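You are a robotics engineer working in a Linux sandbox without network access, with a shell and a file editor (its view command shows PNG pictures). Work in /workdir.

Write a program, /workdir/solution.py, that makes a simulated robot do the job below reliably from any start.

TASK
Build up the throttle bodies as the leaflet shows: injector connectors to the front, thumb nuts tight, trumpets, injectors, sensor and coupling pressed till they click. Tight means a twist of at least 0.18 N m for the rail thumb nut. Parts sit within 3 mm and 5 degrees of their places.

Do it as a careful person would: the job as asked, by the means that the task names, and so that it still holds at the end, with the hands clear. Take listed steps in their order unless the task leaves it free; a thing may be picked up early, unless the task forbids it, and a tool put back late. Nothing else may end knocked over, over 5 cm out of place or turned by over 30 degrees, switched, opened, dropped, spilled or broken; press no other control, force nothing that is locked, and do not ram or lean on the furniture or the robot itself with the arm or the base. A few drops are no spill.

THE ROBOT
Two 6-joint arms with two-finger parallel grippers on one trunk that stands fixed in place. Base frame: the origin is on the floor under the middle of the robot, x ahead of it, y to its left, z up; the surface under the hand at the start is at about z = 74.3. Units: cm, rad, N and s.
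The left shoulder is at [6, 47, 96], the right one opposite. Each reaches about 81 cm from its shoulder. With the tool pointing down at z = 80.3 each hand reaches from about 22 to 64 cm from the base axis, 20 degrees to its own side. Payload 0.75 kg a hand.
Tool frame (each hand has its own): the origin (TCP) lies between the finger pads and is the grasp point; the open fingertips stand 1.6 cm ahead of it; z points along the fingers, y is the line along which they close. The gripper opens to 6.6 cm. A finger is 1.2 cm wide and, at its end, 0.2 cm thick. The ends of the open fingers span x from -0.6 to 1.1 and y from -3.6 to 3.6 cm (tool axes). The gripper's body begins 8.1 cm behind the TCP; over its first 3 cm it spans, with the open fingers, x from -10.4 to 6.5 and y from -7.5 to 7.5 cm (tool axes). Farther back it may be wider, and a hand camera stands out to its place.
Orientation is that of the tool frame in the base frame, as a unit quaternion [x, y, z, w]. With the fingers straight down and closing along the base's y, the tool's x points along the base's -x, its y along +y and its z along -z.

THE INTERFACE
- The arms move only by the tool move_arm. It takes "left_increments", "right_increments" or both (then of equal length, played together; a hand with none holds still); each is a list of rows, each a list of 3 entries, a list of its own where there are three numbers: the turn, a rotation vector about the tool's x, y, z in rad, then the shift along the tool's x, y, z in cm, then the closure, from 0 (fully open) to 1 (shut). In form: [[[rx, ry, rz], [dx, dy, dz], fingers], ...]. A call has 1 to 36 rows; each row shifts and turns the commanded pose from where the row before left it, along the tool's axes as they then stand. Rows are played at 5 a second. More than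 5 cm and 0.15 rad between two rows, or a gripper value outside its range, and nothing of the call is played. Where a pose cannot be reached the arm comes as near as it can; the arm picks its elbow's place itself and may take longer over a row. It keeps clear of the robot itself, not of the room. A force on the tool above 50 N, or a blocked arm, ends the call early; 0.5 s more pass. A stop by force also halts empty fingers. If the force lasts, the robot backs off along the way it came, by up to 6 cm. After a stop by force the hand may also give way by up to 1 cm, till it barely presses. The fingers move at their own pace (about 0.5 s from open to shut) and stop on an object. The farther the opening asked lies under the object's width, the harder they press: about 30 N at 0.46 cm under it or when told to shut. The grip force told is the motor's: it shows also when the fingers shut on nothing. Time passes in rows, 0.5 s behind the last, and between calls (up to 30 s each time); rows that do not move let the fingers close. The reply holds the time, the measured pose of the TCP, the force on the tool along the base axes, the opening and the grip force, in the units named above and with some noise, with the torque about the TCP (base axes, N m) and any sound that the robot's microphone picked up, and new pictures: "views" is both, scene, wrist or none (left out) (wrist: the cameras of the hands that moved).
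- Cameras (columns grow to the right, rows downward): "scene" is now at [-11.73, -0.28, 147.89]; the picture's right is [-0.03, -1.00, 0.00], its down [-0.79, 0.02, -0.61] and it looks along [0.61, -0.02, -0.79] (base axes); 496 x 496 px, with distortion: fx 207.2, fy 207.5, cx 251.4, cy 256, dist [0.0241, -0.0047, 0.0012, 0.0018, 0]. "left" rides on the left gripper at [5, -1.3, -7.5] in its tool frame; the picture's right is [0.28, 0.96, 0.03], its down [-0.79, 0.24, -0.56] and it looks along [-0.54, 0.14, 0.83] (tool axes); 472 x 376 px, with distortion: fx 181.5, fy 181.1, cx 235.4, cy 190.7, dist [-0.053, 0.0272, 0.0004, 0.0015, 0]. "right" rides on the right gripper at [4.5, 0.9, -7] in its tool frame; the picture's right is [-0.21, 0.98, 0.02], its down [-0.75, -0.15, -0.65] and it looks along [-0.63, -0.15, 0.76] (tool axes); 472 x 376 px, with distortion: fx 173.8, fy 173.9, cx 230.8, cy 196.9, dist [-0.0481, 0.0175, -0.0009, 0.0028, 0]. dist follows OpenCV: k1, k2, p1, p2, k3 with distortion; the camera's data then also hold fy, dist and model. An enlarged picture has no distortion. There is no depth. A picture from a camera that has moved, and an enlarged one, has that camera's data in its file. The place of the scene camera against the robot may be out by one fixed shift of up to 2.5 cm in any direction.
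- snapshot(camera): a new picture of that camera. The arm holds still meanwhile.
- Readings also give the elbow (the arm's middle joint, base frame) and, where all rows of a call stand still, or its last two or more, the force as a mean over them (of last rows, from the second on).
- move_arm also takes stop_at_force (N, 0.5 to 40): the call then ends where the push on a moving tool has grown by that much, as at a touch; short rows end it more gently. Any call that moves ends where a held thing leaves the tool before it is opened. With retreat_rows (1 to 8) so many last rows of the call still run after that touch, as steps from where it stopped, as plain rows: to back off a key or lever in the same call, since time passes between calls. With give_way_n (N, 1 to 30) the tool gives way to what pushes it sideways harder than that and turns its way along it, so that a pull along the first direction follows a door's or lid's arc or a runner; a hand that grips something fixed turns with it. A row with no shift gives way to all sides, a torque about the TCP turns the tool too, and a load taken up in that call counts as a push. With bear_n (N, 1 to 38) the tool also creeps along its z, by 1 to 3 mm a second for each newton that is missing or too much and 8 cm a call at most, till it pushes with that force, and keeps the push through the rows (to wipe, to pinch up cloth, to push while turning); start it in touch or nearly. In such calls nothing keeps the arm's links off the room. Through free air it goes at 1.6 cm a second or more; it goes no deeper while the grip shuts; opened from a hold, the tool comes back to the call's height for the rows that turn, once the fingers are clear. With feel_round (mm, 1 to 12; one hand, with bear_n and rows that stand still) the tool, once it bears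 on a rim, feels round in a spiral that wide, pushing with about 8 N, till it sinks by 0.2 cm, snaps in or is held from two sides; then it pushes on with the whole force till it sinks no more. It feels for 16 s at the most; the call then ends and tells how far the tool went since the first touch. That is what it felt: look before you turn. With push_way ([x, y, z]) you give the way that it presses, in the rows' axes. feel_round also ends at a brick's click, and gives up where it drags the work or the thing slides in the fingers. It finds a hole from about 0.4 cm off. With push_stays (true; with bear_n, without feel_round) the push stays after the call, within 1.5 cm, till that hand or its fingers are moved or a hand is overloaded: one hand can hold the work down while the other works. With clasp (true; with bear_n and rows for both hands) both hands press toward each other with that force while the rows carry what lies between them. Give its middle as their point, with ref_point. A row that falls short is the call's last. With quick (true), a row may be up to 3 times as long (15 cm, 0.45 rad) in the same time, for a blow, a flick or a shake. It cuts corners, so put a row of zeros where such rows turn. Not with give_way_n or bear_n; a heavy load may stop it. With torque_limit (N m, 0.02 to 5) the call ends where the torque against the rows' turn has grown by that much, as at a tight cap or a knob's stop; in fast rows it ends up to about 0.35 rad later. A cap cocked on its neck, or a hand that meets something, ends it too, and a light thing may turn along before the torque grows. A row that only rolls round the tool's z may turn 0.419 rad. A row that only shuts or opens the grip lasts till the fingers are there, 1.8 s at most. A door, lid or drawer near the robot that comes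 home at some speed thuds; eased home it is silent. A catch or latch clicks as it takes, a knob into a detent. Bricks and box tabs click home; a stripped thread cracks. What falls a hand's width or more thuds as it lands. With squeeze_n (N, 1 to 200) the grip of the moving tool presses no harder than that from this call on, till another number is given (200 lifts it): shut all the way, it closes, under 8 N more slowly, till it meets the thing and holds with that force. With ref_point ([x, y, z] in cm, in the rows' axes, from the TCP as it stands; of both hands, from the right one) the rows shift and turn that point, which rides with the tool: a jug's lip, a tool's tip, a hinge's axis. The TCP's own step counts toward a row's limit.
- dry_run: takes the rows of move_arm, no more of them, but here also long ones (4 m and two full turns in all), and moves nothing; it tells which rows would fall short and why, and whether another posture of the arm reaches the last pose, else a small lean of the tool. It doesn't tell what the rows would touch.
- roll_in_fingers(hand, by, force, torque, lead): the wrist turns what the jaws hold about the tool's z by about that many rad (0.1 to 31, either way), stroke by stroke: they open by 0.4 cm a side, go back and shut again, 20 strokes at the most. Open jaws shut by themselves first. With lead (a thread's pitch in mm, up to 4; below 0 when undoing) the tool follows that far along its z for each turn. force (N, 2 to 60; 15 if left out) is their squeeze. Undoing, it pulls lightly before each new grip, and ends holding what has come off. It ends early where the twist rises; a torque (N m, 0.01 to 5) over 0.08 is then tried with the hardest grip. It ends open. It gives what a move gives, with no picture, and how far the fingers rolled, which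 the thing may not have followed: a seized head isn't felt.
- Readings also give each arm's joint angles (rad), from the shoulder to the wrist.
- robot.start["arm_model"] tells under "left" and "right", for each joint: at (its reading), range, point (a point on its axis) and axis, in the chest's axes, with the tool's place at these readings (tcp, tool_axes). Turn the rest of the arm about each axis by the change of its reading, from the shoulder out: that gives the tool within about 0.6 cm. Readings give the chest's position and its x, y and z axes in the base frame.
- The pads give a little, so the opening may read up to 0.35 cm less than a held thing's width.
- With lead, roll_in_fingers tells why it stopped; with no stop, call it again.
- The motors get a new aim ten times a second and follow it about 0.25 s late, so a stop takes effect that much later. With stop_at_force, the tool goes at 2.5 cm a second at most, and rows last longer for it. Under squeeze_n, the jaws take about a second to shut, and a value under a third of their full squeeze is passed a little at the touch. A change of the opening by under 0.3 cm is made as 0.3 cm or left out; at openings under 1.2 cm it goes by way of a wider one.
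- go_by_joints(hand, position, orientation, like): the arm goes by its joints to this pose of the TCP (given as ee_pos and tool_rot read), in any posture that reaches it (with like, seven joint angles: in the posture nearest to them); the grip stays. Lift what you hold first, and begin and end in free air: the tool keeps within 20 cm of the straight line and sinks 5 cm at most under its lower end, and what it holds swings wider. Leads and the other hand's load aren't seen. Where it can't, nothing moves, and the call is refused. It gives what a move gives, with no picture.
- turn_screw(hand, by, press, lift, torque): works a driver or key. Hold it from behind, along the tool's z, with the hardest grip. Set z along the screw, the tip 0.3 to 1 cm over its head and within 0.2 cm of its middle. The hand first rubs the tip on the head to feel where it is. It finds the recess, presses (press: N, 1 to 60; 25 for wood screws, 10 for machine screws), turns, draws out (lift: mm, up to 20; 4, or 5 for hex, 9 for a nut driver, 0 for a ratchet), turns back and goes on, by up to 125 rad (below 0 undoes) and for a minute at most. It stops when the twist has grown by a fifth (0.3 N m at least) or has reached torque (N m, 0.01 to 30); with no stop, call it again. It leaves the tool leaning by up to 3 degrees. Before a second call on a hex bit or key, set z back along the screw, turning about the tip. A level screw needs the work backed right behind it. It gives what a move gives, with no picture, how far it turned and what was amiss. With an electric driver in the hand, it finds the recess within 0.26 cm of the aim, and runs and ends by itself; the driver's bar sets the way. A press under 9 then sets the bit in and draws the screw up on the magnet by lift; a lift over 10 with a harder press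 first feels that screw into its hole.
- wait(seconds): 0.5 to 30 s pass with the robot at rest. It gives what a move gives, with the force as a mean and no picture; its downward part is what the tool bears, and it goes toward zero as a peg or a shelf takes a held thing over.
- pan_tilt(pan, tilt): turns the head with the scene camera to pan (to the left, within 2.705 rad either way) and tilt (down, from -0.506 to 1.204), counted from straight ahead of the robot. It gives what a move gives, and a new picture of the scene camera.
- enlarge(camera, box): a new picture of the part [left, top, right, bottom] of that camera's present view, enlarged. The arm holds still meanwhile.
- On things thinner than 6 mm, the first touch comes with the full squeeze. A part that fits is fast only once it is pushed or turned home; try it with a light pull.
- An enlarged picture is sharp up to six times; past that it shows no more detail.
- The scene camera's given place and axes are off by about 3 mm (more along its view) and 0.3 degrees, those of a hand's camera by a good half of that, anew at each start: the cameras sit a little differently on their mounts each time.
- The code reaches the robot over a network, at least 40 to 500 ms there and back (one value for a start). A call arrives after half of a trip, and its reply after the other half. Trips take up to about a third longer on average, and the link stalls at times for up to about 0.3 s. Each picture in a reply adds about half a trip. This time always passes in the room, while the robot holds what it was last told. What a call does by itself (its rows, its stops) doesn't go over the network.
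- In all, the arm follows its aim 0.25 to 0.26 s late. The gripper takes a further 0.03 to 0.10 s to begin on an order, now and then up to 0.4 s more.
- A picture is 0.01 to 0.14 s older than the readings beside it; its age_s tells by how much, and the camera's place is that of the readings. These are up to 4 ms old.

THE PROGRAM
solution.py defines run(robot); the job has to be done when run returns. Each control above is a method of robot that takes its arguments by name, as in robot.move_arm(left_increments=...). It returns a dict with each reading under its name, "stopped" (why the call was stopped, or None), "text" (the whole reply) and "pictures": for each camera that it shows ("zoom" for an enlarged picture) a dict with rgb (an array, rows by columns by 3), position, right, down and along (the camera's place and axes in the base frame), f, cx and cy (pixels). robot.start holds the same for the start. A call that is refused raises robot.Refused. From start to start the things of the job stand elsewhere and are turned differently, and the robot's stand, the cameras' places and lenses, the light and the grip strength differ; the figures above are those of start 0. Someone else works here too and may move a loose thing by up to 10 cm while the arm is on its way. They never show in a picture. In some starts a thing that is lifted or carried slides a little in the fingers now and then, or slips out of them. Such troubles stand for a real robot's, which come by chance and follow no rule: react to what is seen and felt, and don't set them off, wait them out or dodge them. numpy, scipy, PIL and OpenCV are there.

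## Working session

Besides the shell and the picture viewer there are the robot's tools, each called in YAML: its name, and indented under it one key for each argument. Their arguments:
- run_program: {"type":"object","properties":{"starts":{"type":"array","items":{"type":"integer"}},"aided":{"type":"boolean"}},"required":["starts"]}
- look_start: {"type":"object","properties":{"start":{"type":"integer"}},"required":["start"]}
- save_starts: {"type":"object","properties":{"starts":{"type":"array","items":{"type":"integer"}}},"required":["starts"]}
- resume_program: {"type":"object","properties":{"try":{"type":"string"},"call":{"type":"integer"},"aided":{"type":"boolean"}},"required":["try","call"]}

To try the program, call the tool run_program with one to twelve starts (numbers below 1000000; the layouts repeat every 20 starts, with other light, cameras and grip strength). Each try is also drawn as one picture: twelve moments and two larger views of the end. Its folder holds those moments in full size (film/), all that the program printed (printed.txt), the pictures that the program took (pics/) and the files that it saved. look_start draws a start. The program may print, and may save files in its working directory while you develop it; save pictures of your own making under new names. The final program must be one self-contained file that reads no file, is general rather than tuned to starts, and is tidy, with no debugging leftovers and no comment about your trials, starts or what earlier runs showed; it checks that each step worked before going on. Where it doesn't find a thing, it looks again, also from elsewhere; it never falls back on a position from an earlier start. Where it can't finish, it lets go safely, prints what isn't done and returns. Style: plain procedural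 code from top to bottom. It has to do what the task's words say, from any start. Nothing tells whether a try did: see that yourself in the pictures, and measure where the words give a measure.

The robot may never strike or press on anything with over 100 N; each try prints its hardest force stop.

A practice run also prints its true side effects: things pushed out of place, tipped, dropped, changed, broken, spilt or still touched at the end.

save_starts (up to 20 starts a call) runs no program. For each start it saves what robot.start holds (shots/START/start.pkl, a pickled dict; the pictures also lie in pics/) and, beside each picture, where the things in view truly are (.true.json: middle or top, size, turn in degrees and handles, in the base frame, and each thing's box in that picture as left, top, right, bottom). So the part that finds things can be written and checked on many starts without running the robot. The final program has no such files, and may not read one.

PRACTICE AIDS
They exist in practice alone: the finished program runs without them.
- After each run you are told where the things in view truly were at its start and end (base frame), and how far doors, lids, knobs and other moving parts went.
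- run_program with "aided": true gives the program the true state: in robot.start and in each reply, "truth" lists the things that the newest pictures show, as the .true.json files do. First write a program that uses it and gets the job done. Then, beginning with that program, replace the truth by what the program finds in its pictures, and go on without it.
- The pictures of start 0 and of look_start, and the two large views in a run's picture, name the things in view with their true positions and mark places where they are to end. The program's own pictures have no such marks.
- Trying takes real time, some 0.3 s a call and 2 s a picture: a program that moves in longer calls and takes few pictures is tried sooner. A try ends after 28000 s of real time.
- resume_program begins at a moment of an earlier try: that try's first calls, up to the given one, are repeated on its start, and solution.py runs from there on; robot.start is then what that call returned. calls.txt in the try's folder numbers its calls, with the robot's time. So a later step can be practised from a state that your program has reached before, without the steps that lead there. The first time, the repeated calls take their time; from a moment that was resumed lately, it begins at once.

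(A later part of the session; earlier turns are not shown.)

```bash
cd /workdir && awk '$1>=797 && $1<=935' runs/030_start103/trace.txt | cut -c1-150 | sed 's/bring_part>//;s/settle>creep/sc/' | awk '{$2="";print}' | head -130
```

```text
797  see_load r ring [-0.06 -0.03 -0.1 0.33 1.84 0.19] q 0.57
798  insert>travel r ring p[-7.18 2.04 9.74] tilt[ 0.4 -0.1] yaw120.3 F[2 2 3] gap0.24 g1.9 T-0.02
799  see_bank r bank [-0.45 -0.17 0.21 -1.05 0.01 -0.33] q 0.61
800  see_load r ring [ 0.13 0.12 -0.33 -1.67 -1.93 -0.79] q 0.71
801  insert>glide r ring p[-7.38 1.97 9.99] tilt[ 0.5 -0.3] yaw120.3 F[ 7 14 -1] gap0.24 g2.4 T-0.05
802  see_bank r bank [ 0.03 0.11 0.21 -1.03 0.09 0.14] q 0.69
803  see_load r ring [ 0.09 0.1 -0.07 1.16 -2.55 -0.34] q 0.71
804  insert>glide r ring p[-7.17 1.98 9.83] tilt[ 0.4 -0.3] yaw120.0 F[ -7 -14 1] gap0.24 g1.7 T-0.02
805  see_bank r bank [-0.01 0.08 0.22 -1.01 0.19 0.04] q 0.69
806  see_load r ring [-0.09 -0.04 -0.06 -2.6 1.84 -0.02] q 0.7
807  insert>sc r ring p[-7.11 2.08 8.78] tilt[-2.4 2. ] yaw120.0 F[ -6 -10 1] gap0.24 g1.8 T0.01
808  insert>sc r ring p[-7.18 2.38 8.4 ] tilt[-2.4 1.1] yaw120.4 F[-3 -6 2] gap0.24 g1.3 T0.01
809  insert>sc r ring p[-7.34 2.23 8.42] tilt[-2.3 1.1] yaw119.9 F[-2 -3 1] gap0.24 g1.1 T0.05
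810  insert>sc r ring p[-7.27 2.09 8.4 ] tilt[-2.5 1.4] yaw120.0 F[-1 -1 1] gap0.24 g0.8 T0.05
811  insert>lower>creep r ring p[-7.23 1.96 8.15] tilt[-2.7 1.6] yaw120.5 F[-4 -8 1] gap0.24 g1.2 T0.01
812  insert>lower>creep r ring p[-7.12 1.97 7.7 ] tilt[-3. 1.9] yaw120.2 F[ -8 -14 1] gap0.24 g1.5 T0.01
813  insert>lower>creep r ring p[-7.18 2.13 7.36] tilt[-3.2 1.7] yaw120.2 F[-5 -9 2] gap0.24 g1.5 T0.0
814  insert>draw_off>relax r ring p[-7.2 2.09 7.41] tilt[-3.1 1.9] yaw120.3 F[-1 -2 -1] gap0.24 g1.5 T-0.03
815  insert>draw_off>set_fingers r - p[-5.72 3.64 8.07] tilt[-11.6 8.5] yaw-44.4 F[ 1 1 -1] gap1.83 g0.1 T0.02
816  insert>draw_off>creep r - p[-5.33 3.42 11.48] tilt[-11.8 8.5] yaw-44.4 F[ 6 11 -2] gap1.83 g0.2 T-0.01
818  inspect>park>travel r - p[58.84 2.23 24.97] tilt[-1.2 0. ] yaw-110.4 F[2 0 4] gap1.83 g0.1 T0.01
819  mount>inspect>travel l - p[-7.35 2.08 12.98] tilt[0.7 1. ] yaw176.3 F[ 2 -1 3] gap5.49 g0.0 T0.03
820  see_bank l bank [ 0.1 -0.18 0.17 0.33 0.36 0.36] q 0.67
821  inspect l ring [ 0.04 -0.23 -0.66 8.1 5.34 -0.31] q 0.55
821  ring [-6.99 2.14 6.7 ] [5. 6.8] 120.5
822  mount>ease_ring>glide l - p[-7.46 2.03 10.51] tilt[1.2 0.9] yaw126.6 F[0 0 3] gap1.32 g0.0 T0.03
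823  ease_ring>sc l - p[-7.3 1.95 8.58] tilt[0.3 0.7] yaw126.0 F[-1 3 2] gap1.32 g0.1 T0.05
824  ease_ring>sc l - p[-7.25 1.96 8.44] tilt[0.6 0.8] yaw126.2 F[-3 4 2] gap1.32 g0.0 T-0.06
825  ease_ring>sc l - p[-7.09 2.04 8.38] tilt[1.2 0.8] yaw126.6 F[-4 5 2] gap1.32 g0.0 T0.02
826  ease_ring>sc l - p[-7.15 2.13 8.41] tilt[1.3 0.4] yaw126.5 F[ 4 -5 -3] gap1.32 g0.0 T0.01
827  ease_ring>sc l - p[-7.36 2.2 8. ] tilt[0.7 0.5] yaw126.9 F[-2 2 2] gap1.32 g0.0 T0.02
828  ease_ring>sc l - p[-7.26 2.1 7.77] tilt[0.7 0.6] yaw126.7 F[0 2 3] gap1.32 g0.0 T0.03
829  mount>ease_ring>set_fingers l - p[-7.26 2.11 7.77] tilt[0.7 0.6] yaw126.7 F[-1 2 2] gap3.72 g0.1 T0.01
830  mount>ease_ring>set_fingers l - p[-7.26 2.11 7.77] tilt[0.7 0.6] yaw126.6 F[-2 2 2] gap3.03 g0.0 T0.05
831  mount>ease_ring>creep l - p[-7.34 2.17 8.69] tilt[0.6 1.2] yaw126.6 F[ 0 1 -4] gap3.03 g0.0 T-0.04
832  mount>ease_ring>set_fingers l - p[-7.33 2.18 8.77] tilt[0.5 1.1] yaw126.4 F[ 0 1 -5] gap4.32 g0.0 T0.04
833  ease_ring>sc l - p[-7.29 2.16 8.76] tilt[0.7 1.1] yaw126.5 F[-3 4 3] gap4.32 g0.1 T-0.06
834  ease_ring>sc l - p[-7.21 1.97 8.59] tilt[0.7 0.3] yaw126.6 F[-5 7 1] gap4.32 g0.1 T0.01
835  ease_ring>sc l - p[-7.21 1.97 8.55] tilt[0.7 0.4] yaw126.6 F[-6 6 0] gap4.32 g0.1 T-0.02
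836  ease_ring>sc l - p[-7.14 2.06 8.57] tilt[0.9 0.6] yaw126.3 F[-2 2 1] gap4.32 g0.1 T0.06
837  ease_ring>sc l - p[-7. 2.21 8.57] tilt[1.3 1. ] yaw126.2 F[ 3 -1 3] gap4.32 g0.0 T0.0
838  ease_ring>sc l - p[-7.23 2.07 8.55] tilt[0.7 0.6] yaw126.5 F[-2 4 0] gap4.32 g0.1 T-0.04
839  ease_ring>lower>creep l - p[-7.28 2.04 8.38] tilt[0.6 0.6] yaw126.5 F[-3 4 2] gap4.32 g0.0 T0.02
840  ease_ring>lower>creep l - p[-7.2 2.14 8.06] tilt[0.8 0.7] yaw126.5 F[-2 2 2] gap4.32 g0.1 T0.03
841  ease_ring>lower>creep l - p[-7.15 2.17 7.78] tilt[0.4 0.8] yaw126.5 F[-1 1 2] gap4.32 g0.0 T-0.02
842  ease_ring>lower>creep l - p[-7.17 2.14 7.43] tilt[0.6 0.6] yaw126.6 F[-1 -1 2] gap4.32 g0.1 T0.0
843  ease_ring>lower>creep l - p[-7.19 2.1 7.07] tilt[0.4 0.2] yaw126.6 F[-1 1 2] gap4.32 g0.1 T-0.03
844  ease_ring>lower>creep l - p[-7.17 2.19 6.76] tilt[0.5 0.4] yaw126.6 F[ 0 -1 3] gap4.32 g0.0 T0.0
845  ease_ring>lower>creep l - p[-7.33 2.24 6.46] tilt[0.1 0.4] yaw126.5 F[ 1 -1 2] gap4.32 g0.0 T-0.03
846  ease_ring>draw_off>relax l - p[-7.36 2.24 6.48] tilt[-0. 0.4] yaw126.5 F[ 0 0 -1] gap4.32 g0.0 T-0.01
847  ease_ring>draw_off>set_fingers l - p[-7.36 2.24 6.48] tilt[-0. 0.4] yaw126.6 F[ 1 -2 0] gap5.52 g0.1 T-0.02
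848  ease_ring>draw_off>creep l - p[-7.33 2.21 9.78] tilt[1.1 1.1] yaw126.6 F[ 5 -8 -2] gap5.52 g0.1 T0.02
849  mount>inspect>travel l - p[-7.48 2. 12.92] tilt[2.1 1.6] yaw-143.8 F[ 0 -2 4] gap5.52 g0.1 T-0.01
850  see_bank l bank [ 0.04 -0.06 0.19 -0.23 0.56 0.19] q 0.65
851  inspect l ring [-0.02 0.35 -0.85 -4.65 -6.15 0.06] q 0.91
851  ring [-7.32 2.17 5.85] [0.2 0.8] 120.2
851  8
853  survey>park>travel l - p[-58.1 3.77 26.39] tilt[-0.1 0.5] yaw-71.2 F[2 1 3] gap5.52 g0.1 T-0.03
856  survey s bank [ 0.4 0.48 -0.01 -0. -0.01 -0.43] q 0.71
857  pick>travel r - p[63.33 4.35 5.12] tilt[1.6 6.2] yaw-105.4 F[1 0 3] gap4.53 g0.1 T0.07
858  see_loose r ring [-0.26 0.27 0.44 -0.25 -0.02 0.03] q 0.97
859  pick>sc r - p[63.15 4.43 3.64] tilt[1.5 6.3] yaw-106.0 F[ 2 -1 4] gap1.83 g0.2 T-0.04
860  pick>sc r - p[63.19 4.56 1.68] tilt[2. 6.4] yaw-105.6 F[ 2 -1 4] gap1.83 g0.1 T-0.02
861  pick>sc r - p[63.13 4.5 0.61] tilt[1.9 6.4] yaw-105.8 F[0 1 4] gap1.83 g0.0 T0.05
862  pick>sc r - p[63.32 4.79 0.51] tilt[2. 7.1] yaw-105.5 F[ 1 -1 2] gap1.83 g0.0 T0.0
863  pick>set_fingers r - p[63.3 4.87 0.51] tilt[2. 7.4] yaw-105.5 F[ 1 -1 3] gap0.0 g0.1 T-0.02
864  pick>creep r ring p[61.05 5.3 2.76] tilt[-0.2 -0.3] yaw89.3 F[ 5 -2 -5] gap0.0 g0.1 T-0.09
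865  see_load r ring [ 0.75 -0.25 -0.23 -2.01 -6.68 -0.02] q 0.54
867  insert>travel r ring p[0.28 2.17 9.81] tilt[ 0. -0.2] yaw119.9 F[1 1 3] gap0.21 g0.1 T0.03
868  see_bank r bank [-0.41 -0.12 0.2 -0.27 -0.13 -0.03] q 0.64
869  see_load r ring [-0.44 -0.23 -0.47 -0.08 7.33 0.09] q 0.61
870  insert>glide r ring p[ 0.06 2.13 10. ] tilt[ 0.5 -0.6] yaw120.2 F[ 8 12 -2] gap0.21 g0.2 T-0.04
871  see_bank r bank [-0.01 0.03 0.19 -0.43 -0.34 0. ] q 0.65
872  see_load r ring [-0.25 -0.02 -0.05 2.21 -1.32 0.3 ] q 0.6
873  insert>glide r ring p[-0.16 1.97 10.05] tilt[ 0.8 -0.2] yaw120.3 F[ -7 -12 0] gap0.21 g0.4 T0.03
874  see_bank r bank [-0.05 0.02 0.21 -0.64 -0.17 -0.06] q 0.66
875  see_load r ring [ 0.06 -0.04 -0.01 0.11 -0.04 0.01] q 0.61
876  insert>sc r ring p[0.06 2.08 8.81] tilt[ 0.1 -0.4] yaw119.9 F[-4 -7 1] gap0.21 g0.2 T-0.01
877  insert>sc r ring p[-0.05 2.11 8.64] tilt[ 0.5 -0.1] yaw119.9 F[-2 -4 2] gap0.21 g0.8 T-0.05
878  insert>lower>creep r ring p[-0.07 2.06 8.17] tilt[0.5 0.3] yaw120.5 F[-5 -7 0] gap0.21 g0.4 T0.04
879  insert>lower>creep r ring p[-0. 2.31 7.96] tilt[ 0.2 -0.4] yaw119.7 F[1 1 3] gap0.21 g0.8 T-0.03
880  insert>lower>creep r ring p[0.17 2.16 7.42] tilt[-0.4 0.2] yaw119.8 F[-6 -9 0] gap0.21 g0.8 T0.05
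881  insert>draw_off>relax r ring p[0.09 2.09 7.44] tilt[-0.2 0.3] yaw119.9 F[2 6 0] gap0.21 g0.5 T-0.02
882  insert>draw_off>set_fingers r - p[2.06 2.65 8.45] tilt[2. 6.] yaw-75.0 F[ 0 0 -1] gap1.8 g0.1 T0.01
883  insert>draw_off>creep r - p[ 2.26 2.48 11.75] tilt[1.2 6.7] yaw-75.1 F[ 5 7 -2] gap1.8 g0.0 T-0.05
885  inspect>park>travel r - p[58.7 2.28 25.65] tilt[-0.9 -0.3] yaw-110.4 F[2 0 4] gap1.8 g0.1 T-0.01
886  mount>inspect>travel l - p[-0.11 2.08 12.84] tilt[0.4 0.8] yaw-147.9 F[ 2 -1 3] gap5.52 g0.1 T-0.01
887  see_bank l bank [ 0.05 -0.21 0.34 0.36 0.32 0.53] q 0.56
888  inspect l ring [ -0.26 0.05 -0.88 -18.75 -9.01 0.13] q 0.85
888  ring [0.22 1.96 6.55] [-18.9 -8.3] 119.5
889  mount>ease_ring>glide l - p[-0.19 1.91 10.42] tilt[1. 0.6] yaw132.2 F[-2 2 1] gap1.35 g0.1 T0.0
890  ease_ring>sc l - p[0.04 2.07 8.8 ] tilt[0.8 0.7] yaw132.1 F[0 0 2] gap1.35 g0.1 T0.03
891  ease_ring>sc l - p[-0.04 2.02 7.74] tilt[0.4 0.5] yaw131.8 F[-1 3 2] gap1.35 g0.0 T-0.01
892  mount>ease_ring>set_fingers l - p[-0.08 2.04 7.59] tilt[0.2 0.4] yaw131.7 F[-2 4 2] gap3.75 g0.1 T0.05
893  mount>ease_ring>set_fingers l - p[0.02 2.07 7.55] tilt[0.5 0.5] yaw131.7 F[ 1 -1 2] gap3.06 g0.0 T-0.03
894  mount>ease_ring>creep l - p[-0.23 1.91 8.73] tilt[0.2 0.2] yaw131.7 F[-1 0 -4] gap3.06 g0.1 T0.02
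895  mount>ease_ring>set_fingers l - p[-0.13 1.93 8.98] tilt[0.5 0.5] yaw131.7 F[ 4 -7 -3] gap4.35 g0.0 T0.03
896  ease_ring>sc l - p[0.05 2.01 8.62] tilt[0.8 0.5] yaw132.0 F[ 1 -1 2] gap4.35 g0.0 T0.01
897  ease_ring>sc l - p[0.1 2.17 8.61] tilt[1.2 0.5] yaw132.2 F[ 1 -2 2] gap4.35 g0.1 T0.01
898  ease_ring>sc l - p[-0.01 2.14 8.49] tilt[0.9 0.4] yaw132.2 F[ 2 -3 1] gap4.35 g0.0 T0.01
899  ease_ring>lower>creep l - p[-0.03 2.15 8.48] tilt[0.9 0.5] yaw132.2 F[0 0 2] gap4.35 g0.1 T0.02
900  ease_ring>lower>creep l - p[-0.17 2.21 7.92] tilt[0.2 0.5] yaw132.0 F[-4 6 1] gap4.35 g0.0 T-0.04
901  ease_ring>lower>creep l - p[-0.15 2.22 7.69] tilt[0.1 0.5] yaw132.0 F[-3 6 2] gap4.35 g0.0 T-0.04
902  ease_ring>lower>creep l - p[0.15 2.21 7.37] tilt[0.7 0.7] yaw132.0 F[1 0 2] gap4.35 g0.0 T-0.03
903  ease_ring>lower>creep l - p[0.09 2.05 7.21] tilt[0.7 0.4] yaw132.1 F[ 2 -2 2] gap4.35 g0.0 T-0.02
904  ease_ring>lower>creep l - p[0.1 1.99 6.98] tilt[0.6 0. ] yaw132.1 F[ 1 -2 2] gap4.35 g0.1 T0.02
905  ease_ring>lower>creep l - p[-0.15 1.99 6.32] tilt[-0.3 0.1] yaw131.8 F[-5 7 0] gap4.35 g0.1 T-0.01
906  ease_ring>draw_off>relax l - p[-0.21 2.03 6.31] tilt[-0.4 0.2] yaw131.7 F[ 3 -5 0] gap4.35 g0.0 T0.01
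907  ease_ring>draw_off>set_fingers l - p[-0.21 2.03 6.31] tilt[-0.4 0.2] yaw131.7 F[ 0 -1 -1] gap5.46 g0.1 T-0.01
908  ease_ring>draw_off>creep l - p[-0.2 2. 9.49] tilt[0.6 0.6] yaw131.8 F[ 6 -9 -3] gap5.46 g0.0 T0.01
909  mount>inspect>travel l - p[-0.36 1.96 12.8 ] tilt[1.7 1.2] yaw-148.6 F[ 0 -2 3] gap5.46 g0.0 T-0.01
910  see_bank l bank [ 0.02 -0.05 0.31 0.39 0.39 -0.03] q 0.6
911  inspect l ring [ 0.2 0.18 -0.96 8.41 1.56 0.42] q 0.91
911  ring [0.01 2.16 5.58] [-10.8 -7.1] 120.0
912  mount>ease_ring>glide l - p[-0.17 2.04 10.29] tilt[1. 0.8] yaw-60.5 F[-3 4 2] gap1.32 g0.1 T0.0
913  ease_ring>sc l - p[0.01 2.07 8.86] tilt[1.1 0.6] yaw-60.4 F[ 1 -2 2] gap1.32 g0.0 T0.02
914  ease_ring>sc l - p[-0.23 1.96 7.46] tilt[-0. 0.2] yaw-60.4 F[-5 6 1] gap1.32 g0.1 T0.04
915  ease_ring>sc l - p[-0.06 2.18 7.56] tilt[0.4 0.8] yaw-60.4 F[ 1 -2 -2] gap1.32 g0.0 T0.04
916  mount>ease_ring>set_fingers l - p[0.07 2.27 7.61] tilt[0.7 1. ] yaw-60.4 F[ 5 -8 -2] gap3.72 g0.2 T0.01
917  mount>ease_ring>set_fingers l - p[0.08 2.25 7.6 ] tilt[0.7 0.9] yaw-60.4 F[ 3 -5 -3] gap3.03 g0.0 T-0.03
918  mount>ease_ring>creep l - p[0.15 2.19 9.2 ] tilt[1.5 0.9] yaw-60.3 F[ 5 -10 -3] gap3.03 g0.0 T0.02
919  mount>ease_ring>set_fingers l - p[0.04 2.14 9.26] tilt[1.5 0.6] yaw-60.3 F[ 6 -9 -2] gap4.32 g0.0 T0.0
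920  ease_ring>sc l - p[-0.07 2.2 8.96] tilt[0.9 0.9] yaw-60.4 F[ 0 -1 3] gap4.32 g0.1 T0.02
921  ease_ring>sc l - p[-0.08 2.1 8.81] tilt[1. 0.7] yaw-60.8 F[ 0 -2 3] gap4.32 g0.3 T0.04
922  ease_ring>lower>creep l - p[-0.06 2.13 8.29] tilt[0.8 0.7] yaw-60.3 F[0 2 1] gap4.32 g0.0 T-0.07
923  ease_ring>lower>creep l - p[0.01 2.1 7.95] tilt[0.8 0.5] yaw-60.3 F[1 0 2] gap4.32 g0.1 T0.04
924  ease_ring>lower>creep l - p[0.05 2.13 7.63] tilt[1. 0.6] yaw-60.4 F[ 2 -2 4] gap4.32 g0.1 T-0.01
925  ease_ring>lower>creep l - p[-0.07 2.06 7.18] tilt[0.2 0.8] yaw-60.6 F[-1 2 2] gap4.32 g0.0 T0.01
926  ease_ring>lower>creep l - p[0.07 1.93 6.95] tilt[0.8 0. ] yaw-60.7 F[-1 1 2] gap4.32 g0.0 T0.0
927  ease_ring>lower>creep l - p[-0.07 2.04 6.43] tilt[0.3 0.2] yaw-60.7 F[-3 5 2] gap4.32 g0.0 T0.01
```

```bash
cd /workdir && nproc; grep "MARK" runs/030_start115/trace.txt | tr '\n' ';'; echo; cat > tr.sh <<'E'
#!/bin/sh
# tr.sh run from to [grep -v pattern]
awk -v a=$2 -v b=$3 '$1>=a && $1<=b' /workdir/runs/$1/trace.txt | grep -Ev "${4:-XXXX}" | sed -E 's/bring_part>//;s/settle>creep/sc/;s/ t[0-9]+ / /;s/\[ +/[/g;s/ +/ /g;s/ \]/]/g;s/tilt//;s/set_fingers/sf/;s/lower>creep/lo/;s/mount>//' | cut -c1-140
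E
chmod +x tr.sh; ./tr.sh 030_start103 408 662 "pick>sc|tighten>sf" | head -150
```

```text
2
52 MARK -2;222 MARK -1;256 MARK 0;315 MARK 1;366 MARK 2;423 MARK 3;485 MARK 4;579 MARK 5;911 MARK 6;950 MARK 7;1740 MARK 8;
409 survey>park>travel r - p[58.42 1.86 26.32] [0.1 0.1] yaw-110.4 F[0 0 4] gap5.49 g0.1 T0.01 
412 SEE survey s bank [0.37 0.16 -0.01 -0. -0.02 -0.04] q 0.72
413 pick>travel l - p[-32.78 3.43 5.62] [0.1 0.1] yaw-120.6 F[2 0 3] gap4.53 g0.1 T-0.02 
414 SEE see_loose l nut [-0.46 -0.22 0.25 0.04 0.33 0.04] q 0.73
415 pick>sc l - p[-32.53 3.17 3.49] [-0.1 -1.] yaw-120.6 F[0 0 3] gap3.84 g0.1 T0.04 
416 pick>sc l - p[-32.63 3.08 1.86] [-0.6 -1.1] yaw-120.1 F[-2 1 2] gap3.84 g0.0 T0.01 
417 pick>sc l - p[-32.54 3.19 1.75] [-0.7 -1.] yaw-120.2 F[-4 3 3] gap3.84 g0.1 T-0.07 
418 pick>sc l - p[-32.2 3.45 0.74] [0.4 -0.1] yaw-120.2 F[0 -2 3] gap3.84 g0.1 T-0.03 
419 pick>sc l - p[-32.48 3.22 0.58] [0. -1.] yaw-120.0 F[-3 1 2] gap3.84 g0.0 T0.01 
420 pick>sf l - p[-32.54 3.23 0.58] [-0.1 -1.] yaw-120.2 F[-2 1 2] gap2.34 g32.6 T0.02 
421 pick>creep l nut p[-32.45 3.27 2.83] [-0. -0.] yaw90.0 F[3 -2 -6] gap2.34 g33.2 T0.03 
422 SEE see_load l nut [0.02 0.03 -0.02 0.7 1.11 -0.01] q 0.72
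423 insert>travel l nut p[-11.19 -3.34 11.97] [-1.1 -1.1] yaw29.8 F[2 -1 3] gap2.34 g33.1 T0.02 
424 SEE see_bank l bank [-0.37 -0.54 0.08 0.19 0.3 0.34] q 0.61
425 SEE see_load l nut [-0.01 0.03 -0. 0.16 -0.02 0.] q 0.6
426 insert>sc l nut p[-11. -3.32 10.42] [-1.8 -0.9] yaw29.7 F[1 0 2] gap2.34 g32.8 T-0.05 
427 insert>sc l nut p[-11.03 -3.33 10.32] [-1.5 -1.] yaw30.2 F[-1 2 1] gap2.34 g32.9 T-0.03 
428 insert>lo l nut p[-10.97 -3.33 10.13] [-1.6 -0.8] yaw29.7 F[0 -1 5] gap2.34 g32.9 T-0.01 
429 insert>lo l nut p[-10.97 -3.32 10.13] [-1.6 -0.9] yaw29.9 F[-4 3 9] gap2.34 g32.6 T0.0 
430 insert>creep l nut p[-10.9 -3.04 11.29] [-2.2 -2.3] yaw30.0 F[4 -7 -2] gap2.34 g33.0 T-0.02 
431 insert>glide l nut p[-11.25 -3.44 12.07] [-1.5 -1.3] yaw29.9 F[-2 0 -5] gap2.34 g32.4 T-0.01 
432 SEE see_bank l bank [0.04 -0. 0.1 0.12 0.19 -0.07] q 0.68
433 SEE see_load l nut [0.01 0. 0.01 -0.01 -0. -0.] q 0.61
434 insert>sc l nut p[-11.15 -3.32 10.57] [-1.1 -0.6] yaw30.0 F[-4 5 1] gap2.34 g33.4 T0.02 
435 insert>sc l nut p[-11.1 -3.32 10.43] [-1.1 -0.3] yaw29.9 F[-5 5 1] gap2.34 g33.1 T-0.01 
436 insert>lo l nut p[-10.94 -3.11 10.32] [-1.3 -1.] yaw29.8 F[-2 4 2] gap2.34 g33.4 T-0.02 
437 insert>lo l nut p[-11.09 -3.11 9.93] [-0.6 -1.1] yaw30.5 F[-2 4 2] gap2.34 g33.1 T-0.01 
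438 insert>lo l nut p[-11.06 -3.25 9.64] [-0.4 -0.3] yaw30.0 F[-4 6 1] gap2.34 g32.5 T-0.01 
439 insert>lo l nut p[-11.07 -3.23 9.35] [-0.4 -0.1] yaw30.0 F[0 2 2] gap2.34 g33.0 T-0.04 
440 insert>lo l nut p[-11.04 -3.23 9.26] [-0.6 -0.2] yaw30.1 F[1 4 10] gap2.34 g32.6 T0.01 
441 insert>lo l nut p[-11.04 -3.23 9.25] [-0.6 -0.2] yaw29.9 F[-2 6 12] gap2.34 g33.1 T0.03 
442 insert>draw_off>relax l nut p[-11.04 -3.22 9.26] [-0.6 -0.2] yaw29.9 F[1 -1 5] gap2.34 g33.3 T-0.02 
443 insert>draw_off>sf l - p[-11.03 -3.2 9.6] [1.5 -0.] yaw179.8 F[3 -4 1] gap3.84 g0.1 T0.0 
444 insert>draw_off>creep l - p[-10.97 -3.29 13.26] [3.5 1.2] yaw179.8 F[5 -8 -1] gap3.84 g0.0 T0.04 
445 inspect>travel l - p[-11.2 -3.37 13.44] [2.1 1.5] yaw174.2 F[1 -1 3] gap5.52 g0.1 T0.04 
446 SEE see_bank l bank [-0.05 0.08 0.18 0.32 0.22 0.24] q 0.68
447 SEE inspect l nut [0.07 -0.05 -0.11 1.31 0.68 0.1] q 0.71
447 SITS nut [-11.01 -3.16 9.14] [0.7 0.5] 30.1
448 tighten l - p[-11.04 -3.31 12.33] [1.7 1.] yaw-2.9 F[0 -1 3] gap3.84 g0.2 T-0.05 
449 tighten>sc l - p[-10.81 -3.15 11.14] [1.7 1.] yaw-2.7 F[1 0 3] gap3.84 g0.0 T-0.01 
450 tighten>sc l - p[-10.83 -3.37 8.92] [0.3 0.1] yaw-2.2 F[1 0 2] gap3.84 g0.1 T0.02 
451 tighten>sc l - p[-10.73 -3.29 8.9] [0.6 0.4] yaw-2.2 F[1 0 2] gap3.84 g0.1 T0.06 
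452 tighten>sf l - p[-10.75 -3.25 8.89] [0.5 0.5] yaw-2.8 F[1 0 5] gap2.31 g33.1 T-0.01 
453 tighten>roll l - p[-11.04 -2.93 8.78] [0.4 0.7] yaw87.8 F[2 0 2] gap2.31 g33.2 T0.03 
454 tighten>sf l - p[-10.99 -3. 8.78] [0.5 0.5] yaw87.6 F[1 0 2] gap3.81 g0.1 T0.01 
455 tighten>roll l - p[-10.74 -3.4 8.68] [0.4 0.4] yaw-3.9 F[0 1 2] gap3.81 g0.1 T0.0 
456 tighten>sf l - p[-10.75 -3.36 8.68] [0.3 0.5] yaw-3.5 F[-1 2 3] gap2.31 g33.6 T-0.03 
457 tighten>roll l - p[-11.05 -3.03 8.62] [0.1 0.7] yaw87.7 F[1 -1 1] gap2.31 g32.4 T0.08 
458 tighten>sf l - p[-10.99 -3.11 8.62] [0.3 0.5] yaw87.2 F[0 0 1] gap3.81 g0.0 T-0.03 
459 tighten>roll l - p[-10.79 -3.38 8.61] [0. 0.6] yaw-4.0 F[-1 1 1] gap3.81 g0.0 T0.04 
460 tighten>sf l - p[-10.79 -3.37 8.62] [0. 0.6] yaw-4.0 F[-1 2 1] gap2.31 g32.9 T-0.02 
461 tighten>roll l - p[-11.03 -3.14 8.58] [0.2 0.4] yaw87.1 F[-1 2 0] gap2.31 g33.3 T0.06 
462 tighten>sf l - p[-11.04 -3.12 8.59] [0.1 0.5] yaw87.0 F[-1 2 2] gap3.81 g0.1 T0.07 
463 tighten>roll l - p[-10.75 -3.46 8.58] [0.2 0.4] yaw-3.8 F[-3 3 1] gap3.81 g0.0 T-0.01 
464 tighten>sf l - p[-10.75 -3.43 8.58] [0.2 0.5] yaw-3.9 F[-2 3 1] gap2.31 g33.2 T0.0 
465 tighten>roll l - p[-11.03 -3.13 8.55] [0.3 0.1] yaw87.5 F[0 1 0] gap2.31 g33.4 T0.01 
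466 tighten>sf l - p[-11.03 -3.12 8.55] [0.3 0.2] yaw87.4 F[-1 1 0] gap3.81 g0.0 T0.05 
467 tighten>roll l - p[-10.71 -3.43 8.55] [0.4 0.2] yaw-3.9 F[-1 1 2] gap3.81 g0.1 T0.0 
468 tighten>sf l - p[-10.71 -3.44 8.55] [0.4 0.2] yaw-3.5 F[-1 2 1] gap2.31 g33.0 T-0.02 
469 tighten>roll l - p[-11.05 -3.11 8.5] [0.3 0.2] yaw87.8 F[1 0 0] gap2.31 g32.7 T0.06 
470 tighten>sf l - p[-11.06 -3.11 8.5] [0.3 0.3] yaw87.7 F[0 0 1] gap3.81 g0.0 T0.05 
471 tighten>roll l - p[-10.85 -3.45 8.49] [0.1 0.2] yaw-3.9 F[0 0 1] gap3.81 g0.0 T-0.01 
472 tighten>sf l - p[-10.85 -3.44 8.49] [0.1 0.2] yaw-3.7 F[1 -1 2] gap2.31 g32.9 T-0.01 
473 tighten>roll l - p[-11.03 -3.2 8.42] [0.3 -0.1] yaw87.4 F[-1 2 0] gap2.31 g33.1 T-0.01 
474 tighten>sf l - p[-11.04 -3.19 8.42] [0.3 -0.1] yaw87.4 F[-1 2 0] gap3.81 g0.1 T0.01 
475 tighten>roll l - p[-10.8 -3.48 8.42] [0.1 0.] yaw-3.5 F[1 -1 1] gap3.81 g0.1 T-0.01 
476 tighten>sf l - p[-10.8 -3.47 8.42] [0.2 0.] yaw-3.5 F[1 0 2] gap2.31 g33.2 T0.02 
477 tighten>roll l - p[-11.05 -3.2 8.39] [0.1 0.1] yaw87.8 F[-2 2 0] gap2.31 g32.9 T0.01 
478 tighten>sf l - p[-11.17 -3.26 8.4] [-0.3 -0.1] yaw87.8 F[-3 4 0] gap3.81 g0.0 T-0.03 
479 tighten>roll l - p[-10.86 -3.53 8.41] [-0.2 0.] yaw-3.9 F[-2 2 0] gap3.81 g0.0 T-0.05 
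480 tighten>sf l - p[-10.85 -3.53 8.4] [-0.2 -0.] yaw-3.9 F[-1 2 0] gap2.31 g33.7 T-0.08 
481 tighten>roll l - p[-11.08 -3.21 8.37] [0. 0.1] yaw88.1 F[1 -2 2] gap2.31 g32.9 T0.05 
482 tighten>sf l - p[-11.12 -3.23 8.36] [-0.1 0.] yaw87.9 F[-2 3 0] gap3.81 g0.0 T0.04 
483 tighten>roll l - p[-10.8 -3.45 8.36] [0. 0.2] yaw-4.1 F[-1 0 1] gap3.81 g0.0 T-0.01 
484 tighten>sf l - p[-10.79 -3.46 8.36] [0. 0.2] yaw-3.9 F[1 -2 2] gap2.31 g33.3 T-0.04 
485 tighten>roll l - p[-11.06 -3.18 8.32] [0.1 0.2] yaw87.7 F[-1 3 0] gap2.31 g33.0 T0.05 
486 tighten>sf l - p[-11.15 -3.23 8.32] [-0.1 0.] yaw87.7 F[-3 4 -1] gap3.81 g0.1 T0.02 
487 tighten>roll l - p[-10.81 -3.58 8.32] [0. -0.] yaw-4.3 F[0 0 0] gap3.81 g0.0 T-0.06 
488 tighten>sf l - p[-10.8 -3.57 8.32] [0.1 0.] yaw-4.1 F[-1 1 1] gap2.31 g33.1 T0.0 
489 EVENT move_arm {'stopped in row 14 (left hand)': 'the torque grew by the amount asked; the commanded pose is now the measured one'} stop
489 tighten>roll l - p[-11.37 -3.54 8.3] [0.2 0.] yaw179.3 F[0 1 0] gap2.31 g32.6 T-0.23 
490 tighten>roll l - p[-11.37 -3.54 8.3] [0.2 0.] yaw178.8 F[1 -1 1] gap2.31 g32.8 T0.18 
491 tighten>roll l - p[-11.36 -3.52 8.29] [0.2 0.] yaw175.9 F[1 -2 3] gap2.31 g32.9 T0.16 
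492 tighten>roll l - p[-11.36 -3.51 8.29] [0.2 0.] yaw173.1 F[2 -3 2] gap2.31 g32.6 T0.21 
493 tighten>roll l - p[-11.36 -3.49 8.29] [0.2 0.] yaw170.5 F[0 -1 1] gap2.31 g32.7 T0.21 
494 tighten>roll l - p[-11.37 -3.48 8.29] [0.2 0.] yaw168.2 F[0 1 1] gap2.31 g33.0 T0.32 
495 tighten>roll l - p[-11.37 -3.47 8.29] [0.2 0.] yaw165.2 F[0 0 0] gap2.31 g32.6 T0.38 
496 tighten>roll l - p[-11.38 -3.47 8.29] [0.2 0.] yaw165.3 F[-1 2 0] gap2.31 g33.2 T-0.02 
497 tighten>sf l - p[-11.41 -3.5 8.28] [0.1 -0.] yaw165.7 F[-2 3 -1] gap3.81 g0.0 T-0.05 
498 tighten>glide l - p[-11.16 -3.16 13.08] [1.1 0.8] yaw167.4 F[0 0 -6] gap3.81 g0.1 T-0.03 
499 MARK 5
501 survey>park>travel l - p[-58.27 3.26 26.04] [0.3 0.6] yaw-70.7 F[1 0 4] gap3.81 g0.0 T-0.04 
504 SEE survey s bank [0.21 0.49 -0.01 -0.01 -0.02 0.51] q 0.71
505 pick>travel l - p[-31.12 10.7 5.3] [8.5 9.4] yaw-135.4 F[2 0 4] gap4.5 g0.0 T-0.01 
506 SEE see_loose l nut [-0.4 -0.06 0.18 -0.04 0.3 0.01] q 0.75
507 pick>sc l - p[-30.03 10.28 3.6] [10.6 8.3] yaw-136.4 F[2 -1 3] gap3.81 g0.2 T-0.1 
508 pick>sc l - p[-29.77 10.57 1.72] [10.7 9.3] yaw-136.2 F[2 0 3] gap3.81 g0.1 T-0.04 
509 pick>sc l - p[-29.6 10.5 0.49] [11.6 9.] yaw-136.1 F[0 0 3] gap3.81 g0.1 T-0.06 
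510 pick>sc l - p[-29.65 10.66 0.44] [11. 9.6] yaw-136.1 F[0 0 3] gap3.81 g0.1 T0.01 
511 pick>sf l - p[-29.66 10.67 0.43] [11. 9.3] yaw-136.3 F[0 0 3] gap2.34 g32.8 T-0.01 
512 pick>creep l nut p[-29.95 10.51 2.41] [0.2 0.1] yaw88.6 F[6 -2 -5] gap2.34 g32.9 T0.06 
513 SEE see_load l nut [0. -0.02 -0.04 0.81 0.92 0.13] q 0.77
514 insert>travel l nut p[10.92 -3.32 11.26] [-0.3 -0.1] yaw59.9 F[-2 6 1] gap2.34 g33.0 T0.0 
515 SEE see_bank l bank [-0.33 -0.44 0.41 0.99 0.14 0.53] q 0.69
516 SEE see_load l nut [-0.03 0.02 -0.02 0. -0.11 -0.17] q 0.73
517 insert>sc l nut p[10.91 -3.3 10.31] [-2. -1.2] yaw59.8 F[-1 3 2] gap2.34 g33.1 T-0.03 
518 insert>sc l nut p[11.07 -3.27 10.38] [-2.4 -1.3] yaw60.1 F[-2 4 0] gap2.34 g32.6 T-0.06 
519 insert>lo l nut p[11.09 -3.36 10.14] [-2.5 -1.] yaw60.2 F[1 -3 2] gap2.34 g33.0 T-0.02 
520 insert>lo l nut p[11.11 -3.38 10.02] [-2.4 -0.6] yaw60.1 F[-6 12 3] gap2.34 g33.3 T0.02 
521 insert>lo l nut p[11.13 -3.37 10.02] [-2.5 -0.6] yaw60.1 F[-4 5 6] gap2.34 g32.8 T0.0 
522 insert>creep l nut p[10.97 -3.15 10.39] [-2.2 -1.5] yaw60.0 F[6 -14 -1] gap2.34 g32.9 T0.03 
523 insert>glide l nut p[10.99 -3.38 11.57] [-1. -0.4] yaw59.7 F[-6 14 -1] gap2.34 g33.2 T-0.01 
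524 SEE see_bank l bank [0.03 -0.09 0.41 1.03 0.22 -0.] q 0.66
525 SEE see_load l nut [0.05 0.02 0.02 0.26 0.04 -0.06] q 0.73
526 insert>sc l nut p[11.01 -3.45 10.45] [-0.2 -0.] yaw59.8 F[-6 14 -1] gap2.34 g32.6 T0.01 
527 insert>sc l nut p[11.04 -3.4 10.49] [-0.3 -0.1] yaw60.0 F[-5 13 -1] gap2.34 g33.2 T-0.02 
528 insert>sc l nut p[11.1 -3.24 10.58] [-0.4 -0.] yaw60.1 F[-7 14 -1] gap2.34 g33.1 T0.0 
529 insert>sc l nut p[11.1 -3.24 10.58] [-0.4 -0.] yaw60.1 F[-2 3 1] gap2.34 g32.9 T-0.01 
530 insert>sc l nut p[11.06 -3.19 10.57] [-0.3 -0.2] yaw60.1 F[-2 6 1] gap2.34 g33.2 T0.03 
531 insert>sc l nut p[11.02 -3.21 10.53] [-0. -0.2] yaw60.1 F[1 -4 2] gap2.34 g33.1 T-0.01 
532 insert>lo l nut p[10.88 -3.24 10.06] [0.2 -0.2] yaw60.2 F[2 -3 2] gap2.34 g32.9 T0.02 
533 insert>lo l nut p[11. -3.32 10.03] [-0.2 0.3] yaw59.6 F[-6 12 2] gap2.34 g33.4 T0.04 
534 insert>lo l nut p[10.95 -3.18 9.5] [0.3 -0.1] yaw60.1 F[-2 4 1] gap2.34 g33.0 T0.01 
535 insert>lo l nut p[11.02 -3.15 9.17] [0.2 -0.3] yaw60.1 F[0 2 2] gap2.34 g33.3 T-0.05 
536 insert>lo l nut p[11.04 -3.16 9.17] [-0.1 0.3] yaw59.9 F[2 2 4] gap2.34 g32.3 T0.03 
537 insert>lo l nut p[11.03 -3.15 9.16] [0. 0.1] yaw60.2 F[-3 12 7] gap2.31 g33.2 T-0.01 
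538 insert>draw_off>relax l nut p[11.03 -3.17 9.2] [0.2 0.3] yaw60.3 F[-1 -1 1] gap2.31 g33.1 T0.04 
539 insert>draw_off>sf l - p[11.27 -3.13 9.39] [15.7 3.4] yaw-164.7 F[3 -7 1] gap3.81 g0.1 T-0.03 
540 insert>draw_off>creep l - p[10.57 -3.38 12.17] [15.1 3.] yaw-164.7 F[1 -4 -3] gap3.81 g0.0 T-0.02 
542 inspect>park>travel l - p[-58.45 4.18 24.74] [0.8 0.1] yaw-71.5 F[1 0 2] gap3.81 g0.0 T0.02 
543 inspect>travel r - p[11.06 -3.02 13.75] [-0.6 2.] yaw2.9 F[0 1 3] gap5.49 g0.0 T-0.01 
544 SEE see_bank r bank [0.06 0.28 0.05 -0.28 0.29 -0.65] q 0.64
545 SEE inspect r nut [-0.09 -0.05 0.06 -0.16 -0.18 0.02] q 0.63
545 SITS nut [11.09 -3.24 9.23] [-0.1 -0.1] 60.3
546 tighten r - p[11.12 -3. 12.44] [-1.1 1.6] yaw107.2 F[-3 -5 1] gap3.81 g0.2 T0.04 
547 tighten>sc r - p[10.98 -3.15 11.17] [-0.9 0.6] yaw107.2 F[-2 -3 2] gap3.81 g0.0 T0.04 
548 tighten>sc r - p[10.84 -3.02 11.08] [-1.2 0.9] yaw107.3 F[0 1 3] gap3.81 g0.0 T-0.04 
549 tighten>sc r - p[11.06 -2.88 9.09] [-0. 0.3] yaw107.4 F[0 0 4] gap3.81 g0.0 T-0.02 
550 tighten>sc r - p[10.96 -2.86 8.95] [-0.5 0.4] yaw107.4 F[1 2 4] gap3.81 g0.0 T0.03 
551 tighten>sc r - p[10.97 -2.9 8.83] [-0.2 0.4] yaw107.3 F[-1 0 2] gap3.81 g0.1 T-0.02 
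552 tighten>sf r - p[10.96 -2.95 8.81] [-0.2 0.3] yaw107.3 F[-1 -2 3] gap2.31 g32.9 T-0.03 
553 tighten>roll r - p[10.77 -3.4 8.74] [-0.3 0.3] yaw-157.4 F[1 1 1] gap2.31 g32.7 T0.06 
554 tighten>sf r - p[10.81 -3.48 8.65] [0.2 -0.2] yaw-158.0 F[-1 -1 2] gap3.81 g0.1 T-0.03 
555 tighten>roll r - p[11.09 -3.14 8.63] [0.4 -0.3] yaw110.5 F[-1 -1 2] gap3.81 g0.2 T-0.04 
556 tighten>sf r - p[11.07 -3.15 8.63] [0.5 -0.] yaw110.7 F[-1 -1 1] gap2.31 g32.5 T-0.06 
557 tighten>roll r - p[11.09 -3.39 8.58] [0.7 -0.] yaw-157.4 F[-3 -6 2] gap2.31 g33.4 T0.05 
558 tighten>sf r - p[10.92 -3.35 8.57] [0.2 0.1] yaw-157.8 F[0 0 2] gap3.81 g0.0 T0.01 
559 tighten>roll r - p[11.11 -3.11 8.57] [0.3 -0.3] yaw110.9 F[-2 -4 0] gap3.81 g0.1 T-0.03 
560 tighten>sf r - p[11.11 -3.11 8.57] [0.3 -0.3] yaw110.9 F[-3 -4 0] gap2.34 g32.9 T0.0 
561 tighten>roll r - p[10.93 -3.48 8.52] [0.2 -0.2] yaw-157.6 F[-1 -3 0] gap2.31 g33.0 T0.06 
```

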